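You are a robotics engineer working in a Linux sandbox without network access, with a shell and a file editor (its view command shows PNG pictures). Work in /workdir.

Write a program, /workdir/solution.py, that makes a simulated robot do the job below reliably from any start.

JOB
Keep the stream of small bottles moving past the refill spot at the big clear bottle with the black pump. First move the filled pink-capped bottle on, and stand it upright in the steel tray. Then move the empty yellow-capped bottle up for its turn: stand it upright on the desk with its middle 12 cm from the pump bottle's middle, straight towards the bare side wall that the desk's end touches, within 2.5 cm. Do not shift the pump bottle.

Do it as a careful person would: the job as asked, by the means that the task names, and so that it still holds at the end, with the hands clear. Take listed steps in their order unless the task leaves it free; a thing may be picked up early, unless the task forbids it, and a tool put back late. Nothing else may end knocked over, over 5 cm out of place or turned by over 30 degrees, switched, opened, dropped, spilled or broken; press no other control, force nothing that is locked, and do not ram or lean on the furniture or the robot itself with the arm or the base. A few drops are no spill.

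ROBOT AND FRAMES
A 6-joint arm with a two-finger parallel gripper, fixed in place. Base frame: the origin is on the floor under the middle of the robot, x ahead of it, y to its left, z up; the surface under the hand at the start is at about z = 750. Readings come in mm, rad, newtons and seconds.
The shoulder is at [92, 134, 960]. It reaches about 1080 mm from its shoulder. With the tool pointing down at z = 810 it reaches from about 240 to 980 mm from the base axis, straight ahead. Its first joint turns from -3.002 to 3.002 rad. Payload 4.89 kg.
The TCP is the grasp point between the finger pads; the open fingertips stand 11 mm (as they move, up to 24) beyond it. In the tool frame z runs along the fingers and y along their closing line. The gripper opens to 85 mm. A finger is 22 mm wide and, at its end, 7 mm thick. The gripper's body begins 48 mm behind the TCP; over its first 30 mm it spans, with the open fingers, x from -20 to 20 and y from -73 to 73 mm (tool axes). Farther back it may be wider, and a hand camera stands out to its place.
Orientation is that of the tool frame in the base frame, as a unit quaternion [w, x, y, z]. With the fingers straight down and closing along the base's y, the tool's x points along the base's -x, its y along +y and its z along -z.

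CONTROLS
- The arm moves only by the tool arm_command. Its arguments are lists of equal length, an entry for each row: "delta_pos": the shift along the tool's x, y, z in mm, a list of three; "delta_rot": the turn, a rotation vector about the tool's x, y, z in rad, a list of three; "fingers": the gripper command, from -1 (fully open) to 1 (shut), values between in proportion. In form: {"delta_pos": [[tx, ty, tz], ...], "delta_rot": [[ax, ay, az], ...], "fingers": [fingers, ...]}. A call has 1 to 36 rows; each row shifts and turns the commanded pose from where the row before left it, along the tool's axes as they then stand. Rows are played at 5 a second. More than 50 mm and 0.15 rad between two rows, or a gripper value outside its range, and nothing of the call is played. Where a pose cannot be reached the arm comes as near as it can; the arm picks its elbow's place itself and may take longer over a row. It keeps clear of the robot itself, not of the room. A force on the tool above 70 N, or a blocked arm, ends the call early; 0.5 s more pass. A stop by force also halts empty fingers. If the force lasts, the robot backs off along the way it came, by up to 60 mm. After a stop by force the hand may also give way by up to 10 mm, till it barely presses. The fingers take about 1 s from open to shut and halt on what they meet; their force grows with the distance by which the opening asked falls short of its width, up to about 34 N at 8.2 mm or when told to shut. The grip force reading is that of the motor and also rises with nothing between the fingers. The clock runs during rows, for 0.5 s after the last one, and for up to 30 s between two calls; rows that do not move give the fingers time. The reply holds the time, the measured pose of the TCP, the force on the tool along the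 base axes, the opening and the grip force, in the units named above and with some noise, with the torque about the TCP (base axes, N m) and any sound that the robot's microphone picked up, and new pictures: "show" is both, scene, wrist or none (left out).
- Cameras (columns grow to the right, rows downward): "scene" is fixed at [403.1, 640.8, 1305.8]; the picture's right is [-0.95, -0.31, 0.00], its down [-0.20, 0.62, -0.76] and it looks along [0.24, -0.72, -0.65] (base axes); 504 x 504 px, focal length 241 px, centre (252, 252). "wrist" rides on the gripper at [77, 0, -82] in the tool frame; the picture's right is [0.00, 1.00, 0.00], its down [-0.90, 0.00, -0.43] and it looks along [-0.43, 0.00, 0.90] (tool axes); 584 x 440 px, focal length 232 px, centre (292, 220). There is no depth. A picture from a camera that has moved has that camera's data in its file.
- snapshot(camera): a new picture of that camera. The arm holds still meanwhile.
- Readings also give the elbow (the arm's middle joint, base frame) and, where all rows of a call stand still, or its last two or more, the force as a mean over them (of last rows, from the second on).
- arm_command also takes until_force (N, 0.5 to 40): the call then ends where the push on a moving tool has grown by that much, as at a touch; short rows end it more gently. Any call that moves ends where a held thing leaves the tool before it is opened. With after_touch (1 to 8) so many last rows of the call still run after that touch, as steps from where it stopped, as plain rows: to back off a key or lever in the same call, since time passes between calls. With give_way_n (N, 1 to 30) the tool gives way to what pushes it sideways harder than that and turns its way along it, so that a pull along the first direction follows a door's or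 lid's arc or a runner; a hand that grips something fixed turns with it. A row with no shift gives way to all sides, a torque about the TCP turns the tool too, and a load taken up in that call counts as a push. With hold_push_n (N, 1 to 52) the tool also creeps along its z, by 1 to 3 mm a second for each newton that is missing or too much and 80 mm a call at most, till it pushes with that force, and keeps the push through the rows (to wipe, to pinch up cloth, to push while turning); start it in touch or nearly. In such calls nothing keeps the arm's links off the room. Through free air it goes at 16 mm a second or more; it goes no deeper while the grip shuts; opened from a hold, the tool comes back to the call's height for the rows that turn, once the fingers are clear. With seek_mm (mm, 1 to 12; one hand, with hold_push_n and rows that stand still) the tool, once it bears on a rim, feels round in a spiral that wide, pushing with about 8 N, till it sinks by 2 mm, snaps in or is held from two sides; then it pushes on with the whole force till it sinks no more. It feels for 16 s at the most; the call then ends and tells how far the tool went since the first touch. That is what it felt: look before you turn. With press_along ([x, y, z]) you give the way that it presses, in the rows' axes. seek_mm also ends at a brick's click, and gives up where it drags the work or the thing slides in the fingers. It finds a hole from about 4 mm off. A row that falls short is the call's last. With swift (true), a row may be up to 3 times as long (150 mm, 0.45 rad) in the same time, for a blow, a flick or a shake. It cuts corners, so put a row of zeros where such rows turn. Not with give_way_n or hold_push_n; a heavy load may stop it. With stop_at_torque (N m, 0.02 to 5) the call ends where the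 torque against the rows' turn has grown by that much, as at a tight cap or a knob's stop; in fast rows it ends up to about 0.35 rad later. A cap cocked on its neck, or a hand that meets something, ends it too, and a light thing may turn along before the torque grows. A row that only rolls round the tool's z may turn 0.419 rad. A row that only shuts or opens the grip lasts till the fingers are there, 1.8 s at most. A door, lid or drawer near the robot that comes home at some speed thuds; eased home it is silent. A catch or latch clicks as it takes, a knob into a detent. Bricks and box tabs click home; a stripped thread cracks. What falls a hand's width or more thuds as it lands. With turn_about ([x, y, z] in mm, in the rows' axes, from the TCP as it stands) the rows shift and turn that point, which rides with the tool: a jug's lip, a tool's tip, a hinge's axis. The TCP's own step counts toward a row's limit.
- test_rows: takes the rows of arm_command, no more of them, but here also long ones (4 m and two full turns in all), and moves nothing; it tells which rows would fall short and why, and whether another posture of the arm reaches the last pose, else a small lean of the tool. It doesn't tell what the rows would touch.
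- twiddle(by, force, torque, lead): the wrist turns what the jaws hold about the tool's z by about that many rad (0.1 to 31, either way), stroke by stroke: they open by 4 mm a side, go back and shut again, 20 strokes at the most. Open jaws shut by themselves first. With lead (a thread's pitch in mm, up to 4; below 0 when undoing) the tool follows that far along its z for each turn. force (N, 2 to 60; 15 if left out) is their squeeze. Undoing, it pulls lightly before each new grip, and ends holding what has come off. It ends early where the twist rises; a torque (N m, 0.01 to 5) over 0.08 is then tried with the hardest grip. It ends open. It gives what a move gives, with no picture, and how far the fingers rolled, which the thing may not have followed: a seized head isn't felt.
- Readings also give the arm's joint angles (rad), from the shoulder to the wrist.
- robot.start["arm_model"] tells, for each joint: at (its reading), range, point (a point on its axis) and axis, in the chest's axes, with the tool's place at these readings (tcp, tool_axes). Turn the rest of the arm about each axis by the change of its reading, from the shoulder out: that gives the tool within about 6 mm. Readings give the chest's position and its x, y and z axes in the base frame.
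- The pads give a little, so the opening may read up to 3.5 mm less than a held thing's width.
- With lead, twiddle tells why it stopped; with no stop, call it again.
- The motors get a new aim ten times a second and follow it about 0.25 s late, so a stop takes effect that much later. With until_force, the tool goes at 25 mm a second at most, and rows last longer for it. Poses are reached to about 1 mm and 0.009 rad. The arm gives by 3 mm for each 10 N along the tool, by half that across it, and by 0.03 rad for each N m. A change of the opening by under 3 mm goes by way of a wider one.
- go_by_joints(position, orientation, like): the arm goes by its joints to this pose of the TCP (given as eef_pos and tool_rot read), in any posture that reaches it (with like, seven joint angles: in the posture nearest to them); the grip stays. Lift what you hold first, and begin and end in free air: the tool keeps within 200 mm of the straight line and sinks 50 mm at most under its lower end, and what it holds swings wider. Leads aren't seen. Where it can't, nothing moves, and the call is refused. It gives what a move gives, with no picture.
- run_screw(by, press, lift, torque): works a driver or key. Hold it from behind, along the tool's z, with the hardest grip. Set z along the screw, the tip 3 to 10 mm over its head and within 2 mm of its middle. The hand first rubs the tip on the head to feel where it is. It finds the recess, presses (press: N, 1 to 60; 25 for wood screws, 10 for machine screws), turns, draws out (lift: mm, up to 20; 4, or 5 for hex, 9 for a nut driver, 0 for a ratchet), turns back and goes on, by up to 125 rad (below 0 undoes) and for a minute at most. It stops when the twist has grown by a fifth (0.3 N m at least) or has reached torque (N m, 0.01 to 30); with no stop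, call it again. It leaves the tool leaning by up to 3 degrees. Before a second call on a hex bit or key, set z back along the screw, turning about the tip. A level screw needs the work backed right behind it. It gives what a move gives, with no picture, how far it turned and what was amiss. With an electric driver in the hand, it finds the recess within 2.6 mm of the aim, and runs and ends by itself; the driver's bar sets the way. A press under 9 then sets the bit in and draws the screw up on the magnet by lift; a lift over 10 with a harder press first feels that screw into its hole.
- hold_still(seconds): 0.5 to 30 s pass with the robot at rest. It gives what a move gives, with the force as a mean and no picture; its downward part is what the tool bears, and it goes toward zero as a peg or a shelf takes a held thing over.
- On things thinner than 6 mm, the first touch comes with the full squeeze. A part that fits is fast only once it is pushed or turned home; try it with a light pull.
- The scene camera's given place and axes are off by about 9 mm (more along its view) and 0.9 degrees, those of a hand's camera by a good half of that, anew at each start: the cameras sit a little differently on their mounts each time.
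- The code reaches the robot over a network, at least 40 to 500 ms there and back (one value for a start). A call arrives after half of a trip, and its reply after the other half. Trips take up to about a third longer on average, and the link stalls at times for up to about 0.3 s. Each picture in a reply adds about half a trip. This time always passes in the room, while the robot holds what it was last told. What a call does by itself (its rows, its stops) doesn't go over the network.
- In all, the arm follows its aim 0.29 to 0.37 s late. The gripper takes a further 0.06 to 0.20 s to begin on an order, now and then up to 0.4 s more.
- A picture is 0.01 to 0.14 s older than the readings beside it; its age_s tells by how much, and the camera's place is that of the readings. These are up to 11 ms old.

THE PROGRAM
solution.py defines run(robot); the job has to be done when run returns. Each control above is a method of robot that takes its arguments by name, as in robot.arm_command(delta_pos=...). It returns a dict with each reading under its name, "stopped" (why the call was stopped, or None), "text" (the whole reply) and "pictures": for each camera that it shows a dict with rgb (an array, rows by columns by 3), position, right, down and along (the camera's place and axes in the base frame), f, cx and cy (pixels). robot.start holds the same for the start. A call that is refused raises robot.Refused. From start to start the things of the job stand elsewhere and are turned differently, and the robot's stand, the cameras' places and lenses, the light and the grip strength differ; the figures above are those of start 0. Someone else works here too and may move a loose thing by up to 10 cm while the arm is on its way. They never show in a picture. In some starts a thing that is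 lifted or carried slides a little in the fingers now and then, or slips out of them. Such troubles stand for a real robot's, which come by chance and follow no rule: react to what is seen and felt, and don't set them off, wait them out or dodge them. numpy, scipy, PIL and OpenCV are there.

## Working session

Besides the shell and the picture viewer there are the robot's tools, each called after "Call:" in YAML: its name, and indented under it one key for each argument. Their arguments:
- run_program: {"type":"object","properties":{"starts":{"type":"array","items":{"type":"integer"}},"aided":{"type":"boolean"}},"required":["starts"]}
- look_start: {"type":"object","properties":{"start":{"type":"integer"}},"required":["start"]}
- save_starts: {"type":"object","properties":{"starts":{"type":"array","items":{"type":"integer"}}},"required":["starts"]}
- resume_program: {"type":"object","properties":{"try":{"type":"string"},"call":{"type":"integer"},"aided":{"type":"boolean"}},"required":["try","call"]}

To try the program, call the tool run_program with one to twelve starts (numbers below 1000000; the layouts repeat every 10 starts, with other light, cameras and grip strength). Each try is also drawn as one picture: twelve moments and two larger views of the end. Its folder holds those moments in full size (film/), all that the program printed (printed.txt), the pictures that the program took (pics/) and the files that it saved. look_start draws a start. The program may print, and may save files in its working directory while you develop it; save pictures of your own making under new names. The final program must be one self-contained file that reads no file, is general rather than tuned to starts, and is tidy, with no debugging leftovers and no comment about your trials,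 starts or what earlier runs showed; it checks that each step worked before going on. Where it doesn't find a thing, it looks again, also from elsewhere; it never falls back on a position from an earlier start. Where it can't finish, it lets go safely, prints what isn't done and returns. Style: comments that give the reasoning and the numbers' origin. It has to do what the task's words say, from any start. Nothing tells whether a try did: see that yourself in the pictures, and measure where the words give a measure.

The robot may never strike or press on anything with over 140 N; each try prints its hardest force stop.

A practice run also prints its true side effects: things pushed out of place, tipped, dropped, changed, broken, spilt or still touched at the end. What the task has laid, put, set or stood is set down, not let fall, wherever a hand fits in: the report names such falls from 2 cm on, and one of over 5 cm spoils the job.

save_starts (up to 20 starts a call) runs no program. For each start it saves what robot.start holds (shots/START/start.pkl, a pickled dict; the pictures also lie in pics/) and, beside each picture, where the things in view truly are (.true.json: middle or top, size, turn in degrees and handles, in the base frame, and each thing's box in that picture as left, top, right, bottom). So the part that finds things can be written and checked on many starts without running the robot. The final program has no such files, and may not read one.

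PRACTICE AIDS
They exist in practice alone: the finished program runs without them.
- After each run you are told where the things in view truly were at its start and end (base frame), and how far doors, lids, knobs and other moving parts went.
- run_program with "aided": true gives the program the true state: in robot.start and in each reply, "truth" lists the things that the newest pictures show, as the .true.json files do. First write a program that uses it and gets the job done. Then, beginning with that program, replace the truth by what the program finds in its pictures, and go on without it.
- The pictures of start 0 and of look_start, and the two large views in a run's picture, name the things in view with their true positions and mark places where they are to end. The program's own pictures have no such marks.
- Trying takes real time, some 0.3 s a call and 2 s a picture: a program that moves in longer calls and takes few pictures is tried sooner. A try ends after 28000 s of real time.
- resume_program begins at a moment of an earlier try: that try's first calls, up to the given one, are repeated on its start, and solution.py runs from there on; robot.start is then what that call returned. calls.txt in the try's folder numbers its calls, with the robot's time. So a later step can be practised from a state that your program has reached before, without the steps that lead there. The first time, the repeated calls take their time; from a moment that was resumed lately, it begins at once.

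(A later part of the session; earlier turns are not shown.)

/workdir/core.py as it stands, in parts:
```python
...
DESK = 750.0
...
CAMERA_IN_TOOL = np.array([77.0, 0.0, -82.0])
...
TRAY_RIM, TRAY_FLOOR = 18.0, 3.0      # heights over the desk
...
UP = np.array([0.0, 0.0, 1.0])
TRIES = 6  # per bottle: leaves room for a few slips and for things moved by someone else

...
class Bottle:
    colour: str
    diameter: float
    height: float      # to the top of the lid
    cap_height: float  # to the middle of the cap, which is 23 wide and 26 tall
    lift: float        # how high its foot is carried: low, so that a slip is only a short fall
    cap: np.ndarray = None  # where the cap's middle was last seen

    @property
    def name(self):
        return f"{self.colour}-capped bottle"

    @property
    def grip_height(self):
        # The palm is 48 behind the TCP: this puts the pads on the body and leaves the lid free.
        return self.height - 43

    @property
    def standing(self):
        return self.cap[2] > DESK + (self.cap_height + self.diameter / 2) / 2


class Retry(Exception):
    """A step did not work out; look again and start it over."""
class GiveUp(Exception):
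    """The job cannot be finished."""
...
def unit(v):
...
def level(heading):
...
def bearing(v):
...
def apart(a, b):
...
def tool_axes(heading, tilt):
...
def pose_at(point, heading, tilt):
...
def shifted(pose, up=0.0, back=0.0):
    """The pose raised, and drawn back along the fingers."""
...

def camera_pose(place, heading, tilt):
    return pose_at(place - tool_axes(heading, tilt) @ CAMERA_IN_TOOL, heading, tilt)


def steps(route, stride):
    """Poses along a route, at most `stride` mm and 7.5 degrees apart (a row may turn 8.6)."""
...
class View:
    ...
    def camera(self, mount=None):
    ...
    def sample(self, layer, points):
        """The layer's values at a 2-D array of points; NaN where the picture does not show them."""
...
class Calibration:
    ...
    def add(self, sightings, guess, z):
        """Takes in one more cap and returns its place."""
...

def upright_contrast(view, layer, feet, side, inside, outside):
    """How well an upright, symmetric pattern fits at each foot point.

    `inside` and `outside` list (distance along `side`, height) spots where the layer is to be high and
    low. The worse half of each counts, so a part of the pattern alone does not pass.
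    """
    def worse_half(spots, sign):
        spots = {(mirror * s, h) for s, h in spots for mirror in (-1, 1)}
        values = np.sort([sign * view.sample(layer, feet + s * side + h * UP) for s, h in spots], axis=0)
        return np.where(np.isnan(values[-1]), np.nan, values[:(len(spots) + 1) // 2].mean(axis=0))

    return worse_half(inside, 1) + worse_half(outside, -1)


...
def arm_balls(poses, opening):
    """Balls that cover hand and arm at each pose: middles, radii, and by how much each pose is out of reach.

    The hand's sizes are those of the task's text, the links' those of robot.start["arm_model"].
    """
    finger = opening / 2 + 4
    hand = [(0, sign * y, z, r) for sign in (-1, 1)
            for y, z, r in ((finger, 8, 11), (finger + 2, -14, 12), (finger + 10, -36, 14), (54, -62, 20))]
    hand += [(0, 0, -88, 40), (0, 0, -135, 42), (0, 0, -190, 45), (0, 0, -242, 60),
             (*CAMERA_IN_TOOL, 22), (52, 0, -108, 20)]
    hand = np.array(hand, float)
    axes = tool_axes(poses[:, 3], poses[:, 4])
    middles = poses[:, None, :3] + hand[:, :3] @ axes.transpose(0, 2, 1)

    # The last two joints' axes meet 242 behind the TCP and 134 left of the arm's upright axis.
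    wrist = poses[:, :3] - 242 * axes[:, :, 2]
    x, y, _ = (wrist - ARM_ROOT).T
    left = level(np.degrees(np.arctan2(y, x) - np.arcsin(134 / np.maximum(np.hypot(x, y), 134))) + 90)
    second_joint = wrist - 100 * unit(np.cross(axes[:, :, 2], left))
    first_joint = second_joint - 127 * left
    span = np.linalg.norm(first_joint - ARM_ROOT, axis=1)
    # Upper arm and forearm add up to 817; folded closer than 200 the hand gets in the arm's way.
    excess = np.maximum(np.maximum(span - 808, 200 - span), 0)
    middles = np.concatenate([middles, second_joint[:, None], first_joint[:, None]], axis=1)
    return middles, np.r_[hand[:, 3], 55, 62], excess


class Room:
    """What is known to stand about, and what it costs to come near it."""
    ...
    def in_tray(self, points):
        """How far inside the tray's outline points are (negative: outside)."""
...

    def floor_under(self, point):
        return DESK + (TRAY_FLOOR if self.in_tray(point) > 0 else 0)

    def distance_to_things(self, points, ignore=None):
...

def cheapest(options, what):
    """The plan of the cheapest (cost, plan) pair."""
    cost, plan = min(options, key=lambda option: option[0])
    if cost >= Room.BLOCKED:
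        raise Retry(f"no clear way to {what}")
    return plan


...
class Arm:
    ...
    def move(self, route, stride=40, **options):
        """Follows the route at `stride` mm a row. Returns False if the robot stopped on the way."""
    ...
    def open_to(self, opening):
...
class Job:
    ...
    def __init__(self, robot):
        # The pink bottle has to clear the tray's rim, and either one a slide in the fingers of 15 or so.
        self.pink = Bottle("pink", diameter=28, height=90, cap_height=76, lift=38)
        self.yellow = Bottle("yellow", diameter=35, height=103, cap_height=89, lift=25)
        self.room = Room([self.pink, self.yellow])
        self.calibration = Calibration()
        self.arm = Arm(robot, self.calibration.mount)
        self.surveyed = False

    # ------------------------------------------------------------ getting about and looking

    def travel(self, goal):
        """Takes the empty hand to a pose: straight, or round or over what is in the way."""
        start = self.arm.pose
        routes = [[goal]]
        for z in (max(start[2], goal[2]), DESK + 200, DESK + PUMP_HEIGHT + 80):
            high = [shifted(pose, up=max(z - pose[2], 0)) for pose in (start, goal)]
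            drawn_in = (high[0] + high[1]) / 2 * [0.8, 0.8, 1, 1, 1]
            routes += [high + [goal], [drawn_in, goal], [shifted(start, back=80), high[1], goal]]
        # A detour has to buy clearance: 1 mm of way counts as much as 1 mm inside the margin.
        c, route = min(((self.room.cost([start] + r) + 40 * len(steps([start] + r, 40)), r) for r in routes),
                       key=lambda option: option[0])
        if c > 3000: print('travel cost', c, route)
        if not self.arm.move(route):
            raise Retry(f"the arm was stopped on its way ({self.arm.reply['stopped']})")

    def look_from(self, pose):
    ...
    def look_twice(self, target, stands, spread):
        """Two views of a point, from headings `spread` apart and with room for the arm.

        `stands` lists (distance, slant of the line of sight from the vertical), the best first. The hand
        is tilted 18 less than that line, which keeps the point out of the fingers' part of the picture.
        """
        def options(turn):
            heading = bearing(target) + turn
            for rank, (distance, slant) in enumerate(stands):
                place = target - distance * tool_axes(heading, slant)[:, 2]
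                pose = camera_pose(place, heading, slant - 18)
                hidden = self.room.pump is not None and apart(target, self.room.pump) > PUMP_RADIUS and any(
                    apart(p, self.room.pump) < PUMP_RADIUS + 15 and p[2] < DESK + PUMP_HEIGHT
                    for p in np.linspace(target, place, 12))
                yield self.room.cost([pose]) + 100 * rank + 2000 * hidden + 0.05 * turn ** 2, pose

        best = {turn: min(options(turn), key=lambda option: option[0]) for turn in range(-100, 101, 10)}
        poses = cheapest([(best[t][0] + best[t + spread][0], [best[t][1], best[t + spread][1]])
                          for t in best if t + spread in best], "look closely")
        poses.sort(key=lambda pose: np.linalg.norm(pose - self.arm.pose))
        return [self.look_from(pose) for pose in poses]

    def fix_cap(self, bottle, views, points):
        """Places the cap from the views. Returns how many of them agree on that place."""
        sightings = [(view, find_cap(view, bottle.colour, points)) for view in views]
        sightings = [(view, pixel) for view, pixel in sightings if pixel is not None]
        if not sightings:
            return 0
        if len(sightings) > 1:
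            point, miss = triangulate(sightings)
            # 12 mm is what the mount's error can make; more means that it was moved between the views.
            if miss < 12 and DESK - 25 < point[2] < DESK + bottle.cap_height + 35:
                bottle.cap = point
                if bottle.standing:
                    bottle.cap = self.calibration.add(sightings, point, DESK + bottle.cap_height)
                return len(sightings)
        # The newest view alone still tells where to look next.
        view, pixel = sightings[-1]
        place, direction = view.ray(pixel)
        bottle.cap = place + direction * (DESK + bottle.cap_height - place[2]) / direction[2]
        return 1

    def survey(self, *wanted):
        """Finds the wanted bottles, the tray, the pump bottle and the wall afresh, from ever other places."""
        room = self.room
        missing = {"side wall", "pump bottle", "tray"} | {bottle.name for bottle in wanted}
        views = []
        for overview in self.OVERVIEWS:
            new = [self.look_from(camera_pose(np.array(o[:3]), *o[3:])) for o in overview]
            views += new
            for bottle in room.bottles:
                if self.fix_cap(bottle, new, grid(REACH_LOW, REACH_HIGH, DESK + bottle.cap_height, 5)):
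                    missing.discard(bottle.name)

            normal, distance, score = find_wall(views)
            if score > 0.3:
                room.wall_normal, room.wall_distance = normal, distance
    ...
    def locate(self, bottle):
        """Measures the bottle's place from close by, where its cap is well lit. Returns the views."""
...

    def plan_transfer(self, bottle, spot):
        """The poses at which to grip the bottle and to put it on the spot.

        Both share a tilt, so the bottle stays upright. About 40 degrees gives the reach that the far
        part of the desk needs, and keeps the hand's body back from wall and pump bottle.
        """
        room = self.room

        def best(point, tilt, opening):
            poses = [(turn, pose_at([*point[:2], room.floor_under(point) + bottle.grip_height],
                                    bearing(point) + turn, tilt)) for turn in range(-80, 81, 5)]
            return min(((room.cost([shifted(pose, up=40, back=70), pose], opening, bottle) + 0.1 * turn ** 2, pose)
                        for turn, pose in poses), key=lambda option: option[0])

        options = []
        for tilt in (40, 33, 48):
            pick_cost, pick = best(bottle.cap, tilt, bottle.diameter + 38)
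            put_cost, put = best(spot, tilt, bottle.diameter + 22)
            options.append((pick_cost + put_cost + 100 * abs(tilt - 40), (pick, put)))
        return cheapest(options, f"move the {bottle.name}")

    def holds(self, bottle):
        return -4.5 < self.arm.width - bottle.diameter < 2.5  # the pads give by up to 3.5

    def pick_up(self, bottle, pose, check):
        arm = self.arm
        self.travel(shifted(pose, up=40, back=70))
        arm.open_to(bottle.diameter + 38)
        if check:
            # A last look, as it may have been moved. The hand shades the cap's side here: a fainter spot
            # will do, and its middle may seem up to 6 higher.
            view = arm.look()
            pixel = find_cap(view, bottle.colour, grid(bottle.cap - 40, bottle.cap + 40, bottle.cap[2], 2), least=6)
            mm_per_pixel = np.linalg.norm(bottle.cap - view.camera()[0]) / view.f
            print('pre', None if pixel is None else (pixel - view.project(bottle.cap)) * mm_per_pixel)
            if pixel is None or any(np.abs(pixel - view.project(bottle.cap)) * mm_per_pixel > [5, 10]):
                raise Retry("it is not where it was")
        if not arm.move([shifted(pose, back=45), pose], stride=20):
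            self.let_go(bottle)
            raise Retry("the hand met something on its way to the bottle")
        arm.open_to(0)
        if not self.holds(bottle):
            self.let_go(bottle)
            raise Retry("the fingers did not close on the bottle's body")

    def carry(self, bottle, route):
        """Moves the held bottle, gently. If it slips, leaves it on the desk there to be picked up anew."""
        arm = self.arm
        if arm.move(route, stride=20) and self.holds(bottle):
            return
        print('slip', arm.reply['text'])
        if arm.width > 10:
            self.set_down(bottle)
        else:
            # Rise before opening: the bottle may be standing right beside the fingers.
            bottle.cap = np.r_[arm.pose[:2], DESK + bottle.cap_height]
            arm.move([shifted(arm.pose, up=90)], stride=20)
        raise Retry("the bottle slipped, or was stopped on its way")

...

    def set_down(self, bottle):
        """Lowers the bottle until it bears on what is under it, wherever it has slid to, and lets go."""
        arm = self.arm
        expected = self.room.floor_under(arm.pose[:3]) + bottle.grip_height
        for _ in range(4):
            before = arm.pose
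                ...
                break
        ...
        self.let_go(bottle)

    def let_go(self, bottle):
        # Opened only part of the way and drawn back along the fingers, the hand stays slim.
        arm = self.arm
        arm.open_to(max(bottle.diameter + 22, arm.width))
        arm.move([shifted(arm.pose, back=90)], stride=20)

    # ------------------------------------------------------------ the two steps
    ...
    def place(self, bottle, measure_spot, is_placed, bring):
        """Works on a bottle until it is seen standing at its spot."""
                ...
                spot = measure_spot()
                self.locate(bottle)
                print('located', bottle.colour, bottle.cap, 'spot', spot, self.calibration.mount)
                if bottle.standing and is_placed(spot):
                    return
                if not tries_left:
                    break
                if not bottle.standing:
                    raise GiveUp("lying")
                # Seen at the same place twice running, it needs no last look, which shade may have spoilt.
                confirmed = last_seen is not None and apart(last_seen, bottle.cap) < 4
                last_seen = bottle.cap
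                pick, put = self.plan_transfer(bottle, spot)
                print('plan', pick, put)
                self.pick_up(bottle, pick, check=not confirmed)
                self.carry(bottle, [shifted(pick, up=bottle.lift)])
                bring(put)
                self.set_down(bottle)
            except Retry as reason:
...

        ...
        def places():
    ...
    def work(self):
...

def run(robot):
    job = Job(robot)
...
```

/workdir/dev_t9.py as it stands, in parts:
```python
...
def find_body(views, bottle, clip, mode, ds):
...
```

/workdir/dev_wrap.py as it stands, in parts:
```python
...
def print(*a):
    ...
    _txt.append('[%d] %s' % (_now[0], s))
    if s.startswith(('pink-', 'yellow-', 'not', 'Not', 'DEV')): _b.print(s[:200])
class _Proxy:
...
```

```bash
cd /workdir && python - <<'E'
s=open('core.py').read()

# --- perception of a lying body
s=s.replace('''def upright_contrast(view, layer''','''def find_body(views, bottle):
    """The heading from foot to cap of a fallen bottle: the one that puts an edge along both its sides."""
    headings = np.arange(-180, 180, 2.0)
    axis = level(headings)[:, None]
    spine = bottle.cap - np.linspace(22, bottle.cap_height - 5, 24)[:, None] * axis  # shoulder to foot

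    def fit(view, shift):
        out = unit(np.cross(axis, spine - view.camera()[0]))

        def edge(side):
            inner, outer = (view.sample("white", spine + (shift + side * (bottle.diameter / 2 + d)) * out)
                            for d in (-2.5, 2.5))
            return np.abs(np.nan_to_num(np.clip(inner - outer, -0.4, 0.4)).mean(axis=1))

        return np.sqrt(edge(-1) * edge(1))

    # The cap's place is good to about 3 mm.
    return headings[sum(np.max([fit(view, shift) for shift in range(-3, 4)], axis=0) for view in views).argmax()]


def upright_contrast(view, layer''')

# --- roll limit
s=s.replace('''    left = level(np.degrees(np.arctan2(y, x) - np.arcsin(134 / np.maximum(np.hypot(x, y), 134))) + 90)
''','''    swing = np.degrees(np.arctan2(y, x) - np.arcsin(134 / np.maximum(np.hypot(x, y), 134)))
    left = level(swing + 90)
''')
s=s.replace('''    # Upper arm and forearm add up to 817; folded closer than 200 the hand gets in the arm's way.
    excess = np.maximum(np.maximum(span - 808, 200 - span), 0)
''','''    # Upper arm and forearm add up to 817; folded closer than 200 the hand gets in the arm's way.
    # The last joint stops at 175 degrees either way.
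    excess = np.max([span - 808, 200 - span, np.abs(poses[:, 3] - swing) - 171], axis=0).clip(0)
''')
s=s.replace('''def cheapest(options, what):
    """The plan of the cheapest (cost, plan) pair."""
    cost, plan = min(options, key=lambda option: option[0])
''','''def best(options):
    """The cheapest of (cost, plan) pairs."""
    return min(options, key=lambda option: option[0])


def cheapest(options, what):
    """The plan of the cheapest pair, provided that it can be carried out."""
    cost, plan = best(options)
''')
s=s.replace('''        c, route = min(((self.room.cost([start] + r) + 40 * len(steps([start] + r, 40)), r) for r in routes),
                       key=lambda option: option[0])
''','''        c, route = best((self.room.cost([start] + r) + 40 * len(steps([start] + r, 40)), r) for r in routes)
''')
s=s.replace('''        best = {turn: min(options(turn), key=lambda option: option[0]) for turn in range(-100, 101, 10)}
        poses = cheapest([(best[t][0] + best[t + spread][0], [best[t][1], best[t + spread][1]])
                          for t in best if t + spread in best], "look closely")
''','''        at = {turn: best(options(turn)) for turn in range(-100, 101, 10)}
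        poses = cheapest([(at[t][0] + at[t + spread][0], [at[t][1], at[t + spread][1]])
                          for t in at if t + spread in at], "look closely")
''')

a=s.index('    def plan_transfer(self, bottle, spot):'); b=s.index('    def holds(self, bottle):')
s=s[:a]+'''    def grips(self, bottle, point, heading, turns, tilt):
        """(cost, pose) of the hand at a point, way in included, for several turns from a heading."""
        poses = [(turn, pose_at(point, heading + turn, tilt)) for turn in turns]
        return [(self.room.cost([before(pose), pose], bottle.opening, bottle) + 0.1 * turn ** 2, pose)
                for turn, pose in poses]

    def upright_grip(self, bottle, place, tilt):
        point = np.r_[place[:2], self.room.floor_under(place) + bottle.grip_height]
        return best(self.grips(bottle, point, bearing(point), range(-80, 81, 5), tilt))

    def take_standing(self, bottle, spot, check):
        """Picks the bottle up. Returns the pose at which to put it on the spot.

        Both poses share a tilt, so the bottle stays upright. About 40 degrees gives the reach that the far
        part of the desk needs, and keeps the hand's body back from wall and pump bottle.
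        """
        options = []
        for tilt in (40, 33, 48):
            (pick_cost, pick), (put_cost, put) = (self.upright_grip(bottle, p, tilt) for p in (bottle.cap, spot))
            options.append((pick_cost + put_cost + 100 * abs(tilt - 40), (pick, put)))
        pick, put = cheapest(options, "move it")
        print('plan', pick, put)
        self.pick_up(bottle, pick, check)
        self.carry(bottle, [shifted(pick, up=bottle.lift)])
        return put

    def take_fallen(self, bottle, views, spot, check):
        """Picks a fallen bottle up and turns it upright. Returns the pose at which to put it on the spot.

        Gripped from the cap's side at a tilt of -42, a quarter turn stands it up at a tilt of 48.
        """
        room = self.room
        to_cap = find_body(views, bottle)
        point = bottle.cap - (bottle.cap_height - bottle.grip_height) * level(to_cap)
        point[2] = room.floor_under(point) + FALLEN_GRIP_HEIGHT
        print('fallen', point, to_cap)

        def across(heading, tilt, every=360):
            # Up to 9 degrees askew, the pads turn the bottle into line as they close.
            return [(cost + 50 * abs(turn), pose) for whole in range(-360, 361, every) for turn in (-9, 0, 9)
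                    for cost, pose in self.grips(bottle, point, heading + whole + turn, [0], tilt)]

        cost, pick = best(across(to_cap, -42))
        if cost >= Room.BLOCKED:
            # The cap's side is out of reach or walled in: first turn the bottle where it lies, from above.
            later = {turn: best(across(to_cap + turn, -42))[0] for turn in range(-180, 181, 20)}
            routes = [(cost + later[turn], [pick, shifted(pick, up=30), pick + [0, 0, 30, turn, 0]])
                      for cost, pick in across(to_cap, 0, every=180) if cost < Room.BLOCKED for turn in later]
            pick, *route = cheapest([(cost + room.cost(r, ignore=bottle), r) for cost, r in routes], "turn it")
            print('turn', pick, route[-1])
            self.pick_up(bottle, pick, check)
            self.carry(bottle, route)
            self.set_down(bottle, FALLEN_GRIP_HEIGHT)
            raise Retry("turned, so that it can be stood up")

        # Half way the hand points straight down, and then reaches less far: come nearer meanwhile.
        lifted = shifted(pick, up=bottle.grip_height + bottle.lift - FALLEN_GRIP_HEIGHT)
        ends = [pose_at(lifted[:3] * [nearer, nearer, 1], bearing(point) + turn, 48)
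                for nearer in (1, min(1, 800 / np.hypot(*point[:2]))) for turn in range(-80, 81, 20)]
        upright = cheapest([(room.cost([lifted, end], bottle.diameter, bottle, held=True), end) for end in ends],
                           "stand it up")
        put = cheapest([self.upright_grip(bottle, spot, 48)], "move it")
        print('right', pick, upright, put)
        self.pick_up(bottle, pick, check)
        self.carry(bottle, [lifted, upright])
        # The bottle's axis, which lay under the TCP, now stands that far ahead of it.
        return put - np.r_[(FALLEN_GRIP_HEIGHT - bottle.diameter / 2) * level(put[3]), 0, 0]

'''+s[b:]
s=s.replace('''        self.travel(shifted(pose, up=40, back=70))
        arm.open_to(bottle.diameter + 38)
''','''        self.travel(before(pose))
        arm.open_to(bottle.opening)
''')
s=s.replace('''def camera_pose(place''','''def before(grip):
    """Where the way in to a grip begins: the fingertips are still clear of the bottle, and it is in view."""
    return shifted(grip, up=40, back=70)


def camera_pose(place''')
s=s.replace('''    @property
    def standing(self):''','''    @property
    def opening(self):
        return self.diameter + 38  # 19 a side forgives a poor fix, yet fits beside a wall

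    @property
    def standing(self):''')
s=s.replace('''TRIES = 6 ''','''FALLEN_GRIP_HEIGHT = 28.0  # the closing fingertips reach 25 below the TCP
TRIES = 8 ''')
a=s.index('    def set_down(self, bottle):'); b=s.index('    def let_go(self, bottle):')
s=s[:a]+'''    def set_down(self, bottle, grip_height=None):
        """Lowers the bottle until it bears on what is under it, wherever it has slid to, and lets go."""
        arm = self.arm
        expected = self.room.floor_under(arm.pose[:3]) + (grip_height or bottle.grip_height)
        for _ in range(4):
            start = arm.pose
            arm.move([shifted(start, up=expected - 12 - start[2])], stride=4, until_force=3)
            # A touch well over the expected height counts only if a second try gets no lower.
            if arm.pose[2] < expected + 4 or start[2] - arm.pose[2] < 2:
                break
        print('down', arm.pose[2] - expected, arm.width)
        bottle.cap = np.r_[arm.pose[:2], DESK + bottle.cap_height]
        self.let_go(bottle)

'''+s[b:]
s=s.replace('''                self.locate(bottle)
                print('located\'''','''                views = self.locate(bottle)
                print('located\'''')
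s=s.replace('''                if not bottle.standing:
                    raise GiveUp("lying")
''','')
s=s.replace('''                confirmed = last_seen is not None and apart(last_seen, bottle.cap) < 4
                last_seen = bottle.cap
                pick, put = self.plan_transfer(bottle, spot)
                print('plan', pick, put)
                self.pick_up(bottle, pick, check=not confirmed)
                self.carry(bottle, [shifted(pick, up=bottle.lift)])
                bring(put)
''','''                check = last_seen is None or apart(last_seen, bottle.cap) > 4
                last_seen = bottle.cap
                bring(self.take_standing(bottle, spot, check) if bottle.standing
                      else self.take_fallen(bottle, views, spot, check))
''')
s=s.replace('''    return min(options, key=lambda option: option[0])
''','''    return min(options, key=lambda option: option[0], default=(np.inf, None))
''')
open('core.py','w').write(s)
E
cat > dev_drop.py <<'E'


# ---- practice only: lose the bottle at a random place of the carry
_MODE = 'topple'
_rng = None
_lost = set()
_carry = Job.carry
def _carry_with_loss(self, bottle, route):
    global _rng
    arm = self.arm
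    if _rng is None: _rng = np.random.default_rng(int(abs(arm.robot.start['eef_pos'][1]) * 10))
    poses = steps([arm.pose] + list(route), 20)
    if bottle.colour not in _lost and len(poses) > 3 and (_rng.random() < .65 or _n.get(bottle.colour)):
        _lost.add(bottle.colour)
        k = int(_rng.integers(1, len(poses)))
        arm.move(list(poses[:k]), stride=20)
        if _MODE == 'topple':
            p = arm.pose
            q = p + [0, 0, -8, _rng.uniform(-25, 35), _rng.choice([-45, -45, 25])]
            arm.move([q], stride=20)
        arm.open_to(70)
        print('DEV lost', bottle.colour, arm.pose)
        arm.move([shifted(arm.pose, back=60)], stride=40)
        arm.open_to(0)
        return _carry(self, bottle, [arm.pose])
    if len(poses) > 3: _n[bottle.colour] = 1
    return _carry(self, bottle, route)
_n = {}
Job.carry = _carry_with_loss
E
cat core.py dev_drop.py dev_wrap.py > solution.py; python -c "import solution"
```

```text
(no output)
```

Call:
run_program:
  starts: [40,41,43,45,47,49]
  aided: true

```text
start 40: the program ran to its end; ended at 166 s after 100 calls; force stops 0; side effects: travel pink tipped; picture: runs/009_start40/film.png
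truly, at the start (base frame, mm): pink-capped travel bottle middle [700.0, -111.0, 790.0], turned -90.0 degrees; steel tray top [800.0, 119.0, 753.0], turned -2.0 degrees; tall yellow-capped travel bottle middle [600.0, -497.0, 797.0], turned -79.0 degrees; desk top top [860.0, -20.0, 750.0], turned -90.0 degrees; lens solution bottle middle [858.0, -277.0, 856.0], turned -83.0 degrees; pink flip lid middle [700.0, -111.0, 837.0], turned to -0.0 degrees (shut 0.0, open 150.0); bottle cap middle [700.0, -111.0, 824.0], turned -90.0 degrees; steel tray middle [800.0, 119.0, 759.0], turned 0.0 degrees
truly, at the end (base frame, mm): pink-capped travel bottle middle [680.0, 47.0, 778.0], turned -71.0 degrees; steel tray top [800.0, 119.0, 753.0], turned -2.0 degrees; tall yellow-capped travel bottle middle [600.0, -497.0, 797.0], turned -79.0 degrees; desk top top [860.0, -20.0, 750.0], turned -90.0 degrees; lens solution bottle middle [858.0, -277.0, 856.0], turned -83.0 degrees; pink flip lid middle [638.0, 35.0, 792.0], turned to -0.0 degrees (shut 0.0, open 150.0); bottle cap middle [649.0, 38.0, 789.0], turned -71.0 degrees; steel tray middle [800.0, 119.0, 759.0], turned 0.0 degrees
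truly, parts that move: pink flip lid turns from 0 (shut) to 150 (open) degrees: -0 at the start, -0 to -0 on the way, -0 at the end; pump head slides from 0 (shut) to 13 (open) mm: -0 at the start, -0 to -0 on the way, -0 at the end; yellow flip lid turns from 0 (shut) to 150 (open) degrees: -0 at the start, -0 to -0 on the way, -0 at the end
DEV lost pink [694.   46.9 827.7  11.1  64.7]
pink-capped bottle: the bottle slipped, or was stopped on its way
pink-capped bottle: no clear way to turn it
pink-capped bottle: no clear way to turn it
pink-capped bottle: no clear way to turn it
pink-capped bottle: no clear way to turn it
pink-capped bottle: no clear way to turn it
pink-capped bottle: no clear way to turn it
pink-capped bottle: no clear way to turn it
not done: the pink-capped bottle is not in place after 8 tries

start 41: the program ran to its end; ended at 344 s after 172 calls; force stops 0; side effects: none; picture: runs/009_start41/film.png
truly, at the start (base frame, mm): pink-capped travel bottle middle [728.0, 70.0, 790.0], turned -90.0 degrees; steel tray top [828.0, 300.0, 753.0], turned -2.0 degrees; tall yellow-capped travel bottle middle [697.0, -203.0, 797.0], turned 21.0 degrees; desk top top [960.0, -20.0, 750.0], turned -90.0 degrees; lens solution bottle middle [886.0, -96.0, 856.0], turned -83.0 degrees; yellow flip lid middle [697.0, -203.0, 850.0], turned to -0.0 degrees (shut 0.0, open 150.0); bottle cap middle [697.0, -203.0, 837.0], turned 21.0 degrees
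truly, at the end (base frame, mm): pink-capped travel bottle middle [828.0, 304.0, 794.0], turned 89.0 degrees; steel tray top [828.0, 300.0, 753.0], turned -2.0 degrees; tall yellow-capped travel bottle middle [887.0, -217.0, 797.0], turned 71.0 degrees; desk top top [960.0, -20.0, 750.0], turned -90.0 degrees; lens solution bottle middle [886.0, -96.0, 856.0], turned -83.0 degrees
truly, parts that move: yellow flip lid turns from 0 (shut) to 150 (open) degrees: -0 at the start, -0 to -0 on the way, -0 at the end; pink flip lid turns from 0 (shut) to 150 (open) degrees: -0 at the start, -0 to -0 on the way, -0 at the end; pump head slides from 0 (shut) to 13 (open) mm: -0 at the start, -0 to -0 on the way, -0 at the end; top desk drawer slides from 0 (shut) to 390 (open) mm: 0 at the start, 0 to 0 on the way, 0 at the end
DEV lost pink [726.1 186.7 826.   23.   -5.1]
pink-capped bottle: the bottle slipped, or was stopped on its way
pink-capped bottle: turned, so that it can be stood up
pink-capped bottle: the bottle slipped, or was stopped on its way
DEV lost yellow [ 713.3 -206.   827.   -20.3   -4.8]
yellow-capped bottle: the bottle slipped, or was stopped on its way
yellow-capped bottle: turned, so that it can be stood up

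start 43: the program ran to its end; ended at 269 s after 152 calls; force stops 0; side effects: none; picture: runs/009_start43/film.png
truly, at the start (base frame, mm): pink-capped travel bottle middle [782.0, 120.0, 790.0], turned -90.0 degrees; steel tray top [882.0, 350.0, 753.0], turned -2.0 degrees; tall yellow-capped travel bottle middle [653.0, -80.0, 797.0], turned 124.0 degrees; desk top top [910.0, 30.0, 750.0], turned -90.0 degrees; lens solution bottle middle [940.0, -46.0, 856.0], turned -83.0 degrees; yellow flip lid middle [653.0, -80.0, 850.0], turned to -0.0 degrees (shut 0.0, open 150.0); bottle cap middle [653.0, -80.0, 837.0], turned 124.0 degrees; pink flip lid middle [782.0, 120.0, 837.0], turned to -0.0 degrees (shut 0.0, open 150.0); bottle cap middle [782.0, 120.0, 824.0], turned -90.0 degrees; pump head middle [940.0, -44.0, 998.0], slid to -0.0 (shut 0.0, open 13.0); screw pump middle [940.0, -46.0, 865.0], turned -83.0 degrees
truly, at the end (base frame, mm): pink-capped travel bottle middle [884.0, 345.0, 794.0], turned -65.0 degrees; steel tray top [882.0, 350.0, 753.0], turned -2.0 degrees; tall yellow-capped travel bottle middle [943.0, -165.0, 797.0], turned -135.0 degrees; desk top top [910.0, 30.0, 750.0], turned -90.0 degrees; lens solution bottle middle [940.0, -46.0, 856.0], turned -83.0 degrees
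truly, parts that move: yellow flip lid turns from 0 (shut) to 150 (open) degrees: -0 at the start, -0 to -0 on the way, -0 at the end; pink flip lid turns from 0 (shut) to 150 (open) degrees: -0 at the start, -0 to -0 on the way, -0 at the end; pump head slides from 0 (shut) to 13 (open) mm: -0 at the start, -0 to -0 on the way, -0 at the end
DEV lost pink [782.5 137.8 828.2  17.1  -4.6]
pink-capped bottle: the bottle slipped, or was stopped on its way
pink-capped bottle: turned, so that it can be stood up
DEV lost yellow [689.2 -98.5 826.2 -10.4  -5. ]
yellow-capped bottle: the bottle slipped, or was stopped on its way
yellow-capped bottle: turned, so that it can be stood up

start 45: the program ran to its end; ended at 257 s after 138 calls; force stops 0; side effects: none; picture: runs/009_start45/film.png
truly, at the start (base frame, mm): pink-capped travel bottle middle [814.0, 120.0, 790.0], turned -90.0 degrees; steel tray top [914.0, 350.0, 753.0], turned -2.0 degrees; tall yellow-capped travel bottle middle [743.0, -220.0, 797.0], turned 61.0 degrees; desk top top [910.0, 30.0, 750.0], turned -90.0 degrees; lens solution bottle middle [972.0, -46.0, 856.0], turned -83.0 degrees
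truly, at the end (base frame, mm): pink-capped travel bottle middle [911.0, 344.0, 794.0], turned -165.0 degrees; steel tray top [914.0, 350.0, 753.0], turned -2.0 degrees; tall yellow-capped travel bottle middle [971.0, -165.0, 797.0], turned 164.0 degrees; desk top top [910.0, 30.0, 750.0], turned -90.0 degrees; lens solution bottle middle [972.0, -46.0, 856.0], turned -83.0 degrees
truly, parts that move: yellow flip lid turns from 0 (shut) to 150 (open) degrees: -0 at the start, -0 to -0 on the way, -0 at the end; pink flip lid turns from 0 (shut) to 150 (open) degrees: -0 at the start, -0 to -0 on the way, -0 at the end; pump head slides from 0 (shut) to 13 (open) mm: -0 at the start, -0 to -0 on the way, -0 at the end
DEV lost pink [878.3 329.2 826.9  52.3  65. ]
pink-capped bottle: the bottle slipped, or was stopped on its way
DEV lost yellow [ 871.7 -166.3  827.3  -22.9   -5.2]
yellow-capped bottle: the bottle slipped, or was stopped on its way
yellow-capped bottle: turned, so that it can be stood up

start 47: the program ran to its end; ended at 259 s after 154 calls; force stops 0; side effects: none; picture: runs/009_start47/film.png
truly, at the start (base frame, mm): pink-capped travel bottle middle [800.0, -104.0, 790.0], turned -90.0 degrees; steel tray top [900.0, 126.0, 753.0], turned -2.0 degrees; tall yellow-capped travel bottle middle [696.0, -291.0, 797.0], turned 42.0 degrees; desk top top [960.0, -20.0, 750.0], turned -90.0 degrees; lens solution bottle middle [958.0, -270.0, 856.0], turned -83.0 degrees; yellow flip lid middle [696.0, -291.0, 850.0], turned to -0.0 degrees (shut 0.0, open 150.0); bottle cap middle [696.0, -291.0, 837.0], turned 42.0 degrees; pink flip lid middle [800.0, -104.0, 837.0], turned to -0.0 degrees (shut 0.0, open 150.0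); bottle cap middle [800.0, -104.0, 824.0], turned -90.0 degrees; pump head middle [958.0, -268.0, 998.0], slid to -0.0 (shut 0.0, open 13.0); screw pump middle [958.0, -270.0, 865.0], turned -83.0 degrees
truly, at the end (base frame, mm): pink-capped travel bottle middle [901.0, 127.0, 794.0], turned -1.0 degrees; steel tray top [900.0, 126.0, 753.0], turned -2.0 degrees; tall yellow-capped travel bottle middle [960.0, -391.0, 797.0], turned 114.0 degrees; desk top top [960.0, -20.0, 750.0], turned -90.0 degrees; lens solution bottle middle [958.0, -270.0, 856.0], turned -83.0 degrees
truly, parts that move: yellow flip lid turns from 0 (shut) to 150 (open) degrees: -0 at the start, -0 to -0 on the way, -0 at the end; pink flip lid turns from 0 (shut) to 150 (open) degrees: -0 at the start, -0 to -0 on the way, -0 at the end; pump head slides from 0 (shut) to 13 (open) mm: -0 at the start, -0 to -0 on the way, -0 at the end
DEV lost pink [830.9 116.2 826.8  -4.1  -5.2]
pink-capped bottle: the bottle slipped, or was stopped on its way
pink-capped bottle: turned, so that it can be stood up
DEV lost yellow [ 790.6 -357.9  827.2  -22.7   -4.9]
yellow-capped bottle: the bottle slipped, or was stopped on its way
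yellow-capped bottle: turned, so that it can be stood up

start 49: the program ran to its end; ended at 240 s after 134 calls; force stops 0; side effects: none; picture: runs/009_start49/film.png
truly, at the start (base frame, mm): pink-capped travel bottle middle [832.0, 20.0, 790.0], turned -90.0 degrees; steel tray top [932.0, 250.0, 753.0], turned -2.0 degrees; tall yellow-capped travel bottle middle [778.0, -419.0, 797.0], turned -121.0 degrees; desk top top [960.0, -70.0, 750.0], turned -90.0 degrees; lens solution bottle middle [990.0, -146.0, 856.0], turned -83.0 degrees; pink flip lid middle [832.0, 20.0, 837.0], turned to -0.0 degrees (shut 0.0, open 150.0); bottle cap middle [832.0, 20.0, 824.0], turned -90.0 degrees
truly, at the end (base frame, mm): pink-capped travel bottle middle [929.0, 246.0, 794.0], turned -36.0 degrees; steel tray top [932.0, 250.0, 753.0], turned -2.0 degrees; tall yellow-capped travel bottle middle [989.0, -266.0, 797.0], turned 162.0 degrees; desk top top [960.0, -70.0, 750.0], turned -90.0 degrees; lens solution bottle middle [990.0, -146.0, 856.0], turned -83.0 degrees
truly, parts that move: pink flip lid turns from 0 (shut) to 150 (open) degrees: -0 at the start, -0 to -0 on the way, -0 at the end; pump head slides from 0 (shut) to 13 (open) mm: -0 at the start, -0 to -0 on the way, -0 at the end; yellow flip lid turns from 0 (shut) to 150 (open) degrees: -0 at the start, -0 to -0 on the way, -0 at the end
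DEV lost pink [830.6  57.1 827.7   1.8  -5. ]
pink-capped bottle: the bottle slipped, or was stopped on its way
pink-capped bottle: turned, so that it can be stood up
DEV lost yellow [ 857.2 -285.4  827.4   -3.7   64.7]
yellow-capped bottle: the bottle slipped, or was stopped on its way
```

```bash
cd /workdir && grep -E "fallen|turn|right|slip|down|located" runs/009_start41/dev.txt | cut -c1-200 | head -24; python dev_calls.py runs/009_start41 52 62 | cut -c1-330; grep -E "fallen|located" runs/009_start40/dev.txt | head -4
```

```text
[15] located pink [728.   70.1 826.5] spot [828. 302. 768.] [-3.8 -5.8 -0.6  0.   0.  -0. ]
[27] slip time: 51.3
joints allow a turn about the tool's z of: [3.316, -2.618]
[28] pink-capped bottle: the bottle slipped, or was stopped on its way
[37] located pink [792.6 143.4 761.5] spot [826. 300. 768.] [-3.8 -5.8 -0.6  0.   0.  -0. ]
[37] fallen [763.6 142.4 778. ] 2.0
[37] turn [763.6 142.4 778.    2.    0. ] [ 763.6  142.4  808.  -158.     0. ]
[44] down -0.20000000000004547 27.7
[46] pink-capped bottle: turned, so that it can be stood up
[55] located pink [739.9 134.2 761.2] spot [828. 298. 768.] [-3.8 -5.8 -0.6  0.   0.  -0. ]
[55] fallen [767.5 143.1 778. ] -162.0
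[55] right [ 767.5  143.1  778.  -162.   -42. ] [767.5 143.1 835.  -69.4  48. ] [828.  298.  800.   74.8  48. ]
[61] slip time: 123.8
joints allow a turn about the tool's z of: [0.524, -5.411]
[62] pink-capped bottle: the bottle slipped, or was stopped on its way
[71] located pink [768.8 125.6 762.7] spot [826. 300. 768.] [-3.8 -5.8 -0.6  0.   0.  -0. ]
[71] fallen [796.1 135.5 778. ] -160.0
[71] right [ 796.1  135.5  778.  -160.   -42. ] [796.1 135.5 835.  -70.3  48. ] [826. 300. 800.  75.  48.]
[81] down 3.1000000000000227 27.2
[92] located pink [828.3 304.3 828.9] spot [826. 300. 768.] [-4.  -6.9 -1.3 -0.  -0.  -0. ]
[101] located yellow [ 696.6 -202.8  838.7] spot [ 885. -216.  750.] [-3.9 -6.7 -1.1  0.  -0.  -0. ]
[113] slip time: 229.4
joints allow a turn about the tool's z of: [3.142, -2.793]
[114] yellow-capped bottle: the bottle slipped, or was stopped on its way
52 arm_ 6 t104 [ 753.6  147.3  963.4 -389.6    6.9] w 85.3 F [0.1, 0.3, 0.4] None [] 
53 snapshot
54 arm_ 12 t107 [ 757.3  134.2  961.8 -309.1    6.9] w 85.3 F [-0.5, -0.3, 0.1] None [] 
55 snapshot
56 arm_ 31 t115 [ 723.2  129.1  870.3 -161.9  -42.5] w 85.3 F [-1.4, 0.4, 1.2] None [] 
57 arm_ 1 t117 [ 723.2  129.1  870.2 -161.9  -42.5] w 66.3 F [-0.3, 0.3, 0.1] None [] 
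58 snapshot
59 arm_ 8 t120 [ 767.4  142.9  776.7 -161.9  -41.7] w 66.3 F [1.0, -0.3, -1.1] None [] 
60 arm_ 1 t121 [ 767.3  142.9  776.8 -162.4  -41.8] w 27.5 F [-0.7, -0.3, 0.4] None [] 
61 arm_ 22 t124 [ 768.2  143.2  835.  -142.   -22.9] w 0.2 F [0.5, 0.2, 0.7] stopped in row 9: the held thing left the tool; the commanded pose is now the measured one ['stopped in row 9: the held thing left the tool; the commanded pose is now the measured one'] 
62 arm_ 6 t126 [ 768.5  142.6  924.6 -142.   -22.8] w 0.2 F [-0.3, 1.4, -0.6] None [] 
[15] located pink [ 699.4 -110.6  826.1] spot [800. 122. 768.] [-3.6 -5.5  5.1  0.  -0.   0. ]
[37] located pink [645.6  37.1 784.8] spot [798. 116. 768.] [-3.6 -5.5  5.1  0.  -0.   0. ]
[37] fallen [672.9  47.1 781. ] -160.0
[46] located pink [645.2  37.5 786.6] spot [800. 118. 768.] [-3.6 -5.5  5.1  0.  -0.   0. ]
```

```bash
cd /workdir && python - <<'E'
s=open('core.py').read()
a=s.index('    def take_fallen(self, bottle, views, spot, check):'); b=s.index('    def holds(self, bottle):')
s=s[:a]+'''    def fallen_grip(self, bottle, point, headings, tilt):
        """The best (cost, pose) across a fallen bottle. Up to 9 degrees askew, the pads turn it into line."""
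        return best(grip for heading in headings for whole_turn in (-360, 0, 360)
                    for grip in self.grips(bottle, point, heading + whole_turn, (-9, 0, 9), tilt, turn_cost=5))

    def take_fallen(self, bottle, views, spot, check):
        """Picks a fallen bottle up and turns it upright. Returns the pose at which to put it on the spot.

        Gripped from the cap's side at a tilt of -42, a quarter turn stands it up at a tilt of 48.
        """
        room = self.room
        to_cap = find_body(views, bottle)
        point = room.over(bottle.cap - (bottle.cap_height - bottle.grip_height) * level(to_cap), FALLEN_GRIP_HEIGHT)
        print('fallen', point, to_cap)
        cost, pick = self.fallen_grip(bottle, point, [to_cap], -42)
        if cost >= Room.BLOCKED:
            self.lay_anew(bottle, point, to_cap, spot, check)
            raise Retry("laid so that it can be stood up")

        # Half way the hand points straight down, and then reaches less far: it may come nearer meanwhile.
        lifted = shifted(pick, up=bottle.grip_height + bottle.lift - FALLEN_GRIP_HEIGHT)
        ends = [(turn, pose_at(lifted[:3] * [nearer, nearer, 1], bearing(point) + turn, 48))
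                for nearer in (1, min(1, 800 / np.hypot(*point[:2]))) for turn in range(-80, 81, 20)]
        upright = cheapest([(room.cost([lifted, end], bottle.diameter, bottle, held=True) + 0.1 * turn ** 2, end)
                            for turn, end in ends], "stand it up")
        put = cheapest([self.upright_grip(bottle, spot, 48)], "move it")
        print('right', pick, upright, put)
        self.pick_up(bottle, pick, check)
        self.carry(bottle, [lifted, upright])
        # The bottle's axis, which lay under the TCP, now stands that far ahead of it.
        return put - np.r_[(FALLEN_GRIP_HEIGHT - bottle.diameter / 2) * level(put[3]), 0, 0]

    def lay_anew(self, bottle, point, to_cap, spot, check):
        """Turns a fallen bottle from above, where it lies or on its spot, so that its cap's side is free."""
        room = self.room
        headings = [to_cap, to_cap + 180]
        pick = cheapest([self.fallen_grip(bottle, point, headings, 0)]
                        if abs(room.in_tray(point)) > 60 else
                        [self.fallen_grip(bottle, point, headings, 0)], "reach it where it lies")
        self.pick_up(bottle, pick, check)

'''+s[b:]
a=s.index('    def lay_anew('); b=s.index('    def holds(self, bottle):')
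s=s[:a]+'''    def lay_anew(self, bottle, point, to_cap, spot, check):
        """Turns a fallen bottle from above, where it lies or on its spot, so that its cap's side is free."""
        room = self.room
        # Beside or across the tray's rim the fingertips have to stop just over it.
        for z in (point[2], DESK + TRAY_RIM + FALLEN_GRIP_HEIGHT - 3):
            grip = self.fallen_grip(bottle, np.r_[point[:2], z], [to_cap, to_cap + 180], 0)
            if grip[0] < Room.BLOCKED:
                break
        pick = cheapest([grip], "reach it where it lies")

        options = []
        for place in (point, room.over(spot, FALLEN_GRIP_HEIGHT)):
            for heading in bearing(place) + np.arange(-180, 181, 20):
                route = [shifted(pick, up=30), pose_at([*place[:2], pick[2] + 30], heading, 0)]
                later, _ = self.fallen_grip(bottle, place, [to_cap + heading - pick[3]], -42)
                options.append((later + room.cost(route, ignore=bottle) + apart(place, point), route))
        route = cheapest(options, "turn it")
        print('turn', pick, route[-1])
        self.pick_up(bottle, pick, check)
        self.carry(bottle, route)
        self.set_down(bottle, FALLEN_GRIP_HEIGHT)

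'''+s[b:]
s=s.replace('''    def grips(self, bottle, point, heading, turns, tilt):''','''    def grips(self, bottle, point, heading, turns, tilt, turn_cost):''')
s=s.replace('''bottle.opening, bottle) + 0.1 * turn ** 2, pose)''','''bottle.opening, bottle) + turn_cost * turn ** 2, pose)''')
s=s.replace('''        point = np.r_[place[:2], self.room.floor_under(place) + bottle.grip_height]
        return best(self.grips(bottle, point, bearing(point), range(-80, 81, 5), tilt))
''','''        """The best (cost, pose) for a bottle standing at a place: facing away from the robot if there is room."""
        point = self.room.over(place, bottle.grip_height)
        return best(self.grips(bottle, point, bearing(point), range(-80, 81, 5), tilt, turn_cost=0.1))
''')
s=s.replace('''    def floor_under(self, point):
        return DESK + (TRAY_FLOOR if self.in_tray(point) > 0 else 0)
''','''    def over(self, place, height):
        """The point at a height over the desk, or the tray's floor, at a place."""
        return np.r_[place[:2], DESK + (TRAY_FLOOR if self.in_tray(place[:3]) > 0 else 0) + height]
''')
s=s.replace('''expected = self.room.floor_under(arm.pose[:3]) + (grip_height or bottle.grip_height)''','''expected = self.room.over(arm.pose, grip_height or bottle.grip_height)[2]''')
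s=s.replace('''        return self.cap[2] > DESK + (self.cap_height + self.diameter / 2) / 2
''','''        return self.cap[2] > DESK + self.cap_height - 22  # even leaning on the tray's rim, it is lower
''')
s=s.replace('''            if miss < 12 and DESK - 25 < point[2] < DESK + bottle.cap_height + 35:''','''            if miss < 12 and DESK - 10 < point[2] < DESK + bottle.cap_height + 22:''')

# --- who is held, what is left to do, safe exit
s=s.replace('''        self.surveyed = False
''','''        self.surveyed = False
        self.held = None
        self.undone = {"pink": "stand the pink-capped bottle in the tray",
                       "yellow": "stand the yellow-capped bottle beside the pump bottle"}
''')
s=s.replace('''            raise Retry("the fingers did not close on the bottle's body")
''','''            raise Retry("the fingers did not close on its body")
        self.held = bottle
''')
s=s.replace('''            # Rise before opening: the bottle may be standing right beside the fingers.
''','''            # Rise before opening: the bottle may be standing right beside the fingers.
            self.held = None
''')
s=s.replace('''        arm.open_to(max(bottle.diameter + 22, arm.width))
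''','''        arm.open_to(max(bottle.diameter + 22, arm.width))
        self.held = None
''')
s=s.replace('''                if bottle.standing and is_placed(spot):
                    return
''','''                if bottle.standing and is_placed(spot):
                    self.undone.discard(bottle.name)
                    return
                self.undone.add(bottle.name)
''')
s=s.replace('''        self.undone = {"pink": "stand the pink-capped bottle in the tray",
                       "yellow": "stand the yellow-capped bottle beside the pump bottle"}
''','''        self.undone = {self.pink.name, self.yellow.name}
''')
a=s.index('def run(robot):')
s=s[:a].rstrip()+'''

    def leave(self):
        """Puts down what is held, and raises the hand clear of everything."""
        if self.held:
            self.set_down(self.held)
        self.travel(self.overview_pose(self.OVERVIEWS[0][1]))


def run(robot):
    job = Job(robot)
    try:
        job.work()
        print("Both bottles stand in their places.")
    except (GiveUp, Retry, robot.Refused) as reason:
        print(f"Stopped: {reason}.")
        print("Not done:", ", ".join(f"placing the {name}" for name in sorted(job.undone)) or "the last check")
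        try:
            job.leave()
        except (Retry, robot.Refused) as reason:
            print(f"The hand could not be taken clear: {reason}.")
'''
s=s.replace("self.overview_pose(self.OVERVIEWS[0][1])","camera_pose(self.OVERVIEWS[0][1])")
s=s.replace("self.look_from(camera_pose(np.array(o[:3]), *o[3:])) for o in overview","self.look_from(camera_pose(o)) for o in overview")
s=s.replace('''def camera_pose(place, heading, tilt):
    return pose_at(place - tool_axes(heading, tilt) @ CAMERA_IN_TOOL, heading, tilt)
''','''def camera_pose(pose):
    """The pose that puts the camera, instead of the TCP, at this pose's point."""
    return pose - np.r_[tool_axes(*pose[3:]) @ CAMERA_IN_TOOL, 0, 0]
''')
s=s.replace("camera_pose(place, heading, slant - 18)","camera_pose(pose_at(place, heading, slant - 18))")
open('core.py','w').write(s)

d=open('dev_drop.py').read()
d=d.replace("if bottle.colour not in _lost and len(poses) > 3 and (_rng.random() < .65 or _n.get(bottle.colour)):","if bottle.colour == 'pink' and bottle.colour not in _lost and len(poses) > 3:")
d=d.replace("k = int(_rng.integers(1, len(poses)))","inside = self.room.in_tray(poses[:, :3]); k = 1 + int(np.abs(inside - _rng.uniform(-30, 25)).argmin())")
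d=d.replace("_rng.choice([-45, -45, 25])","_rng.choice([-35, 0, 20])")
d+='''
Job.work = lambda self: self.place(self.pink, self.measure_tray, self.pink_is_placed, self.bring_pink)
'''
open('dev_drop_rim.py','w').write(d)
E
sed -i "s/'not', 'Not'/'Stop', 'Not', 'The hand'/" dev_wrap.py; cat core.py dev_drop_rim.py dev_wrap.py > solution.py; python -c "import solution"
```

```text
(no output)
```

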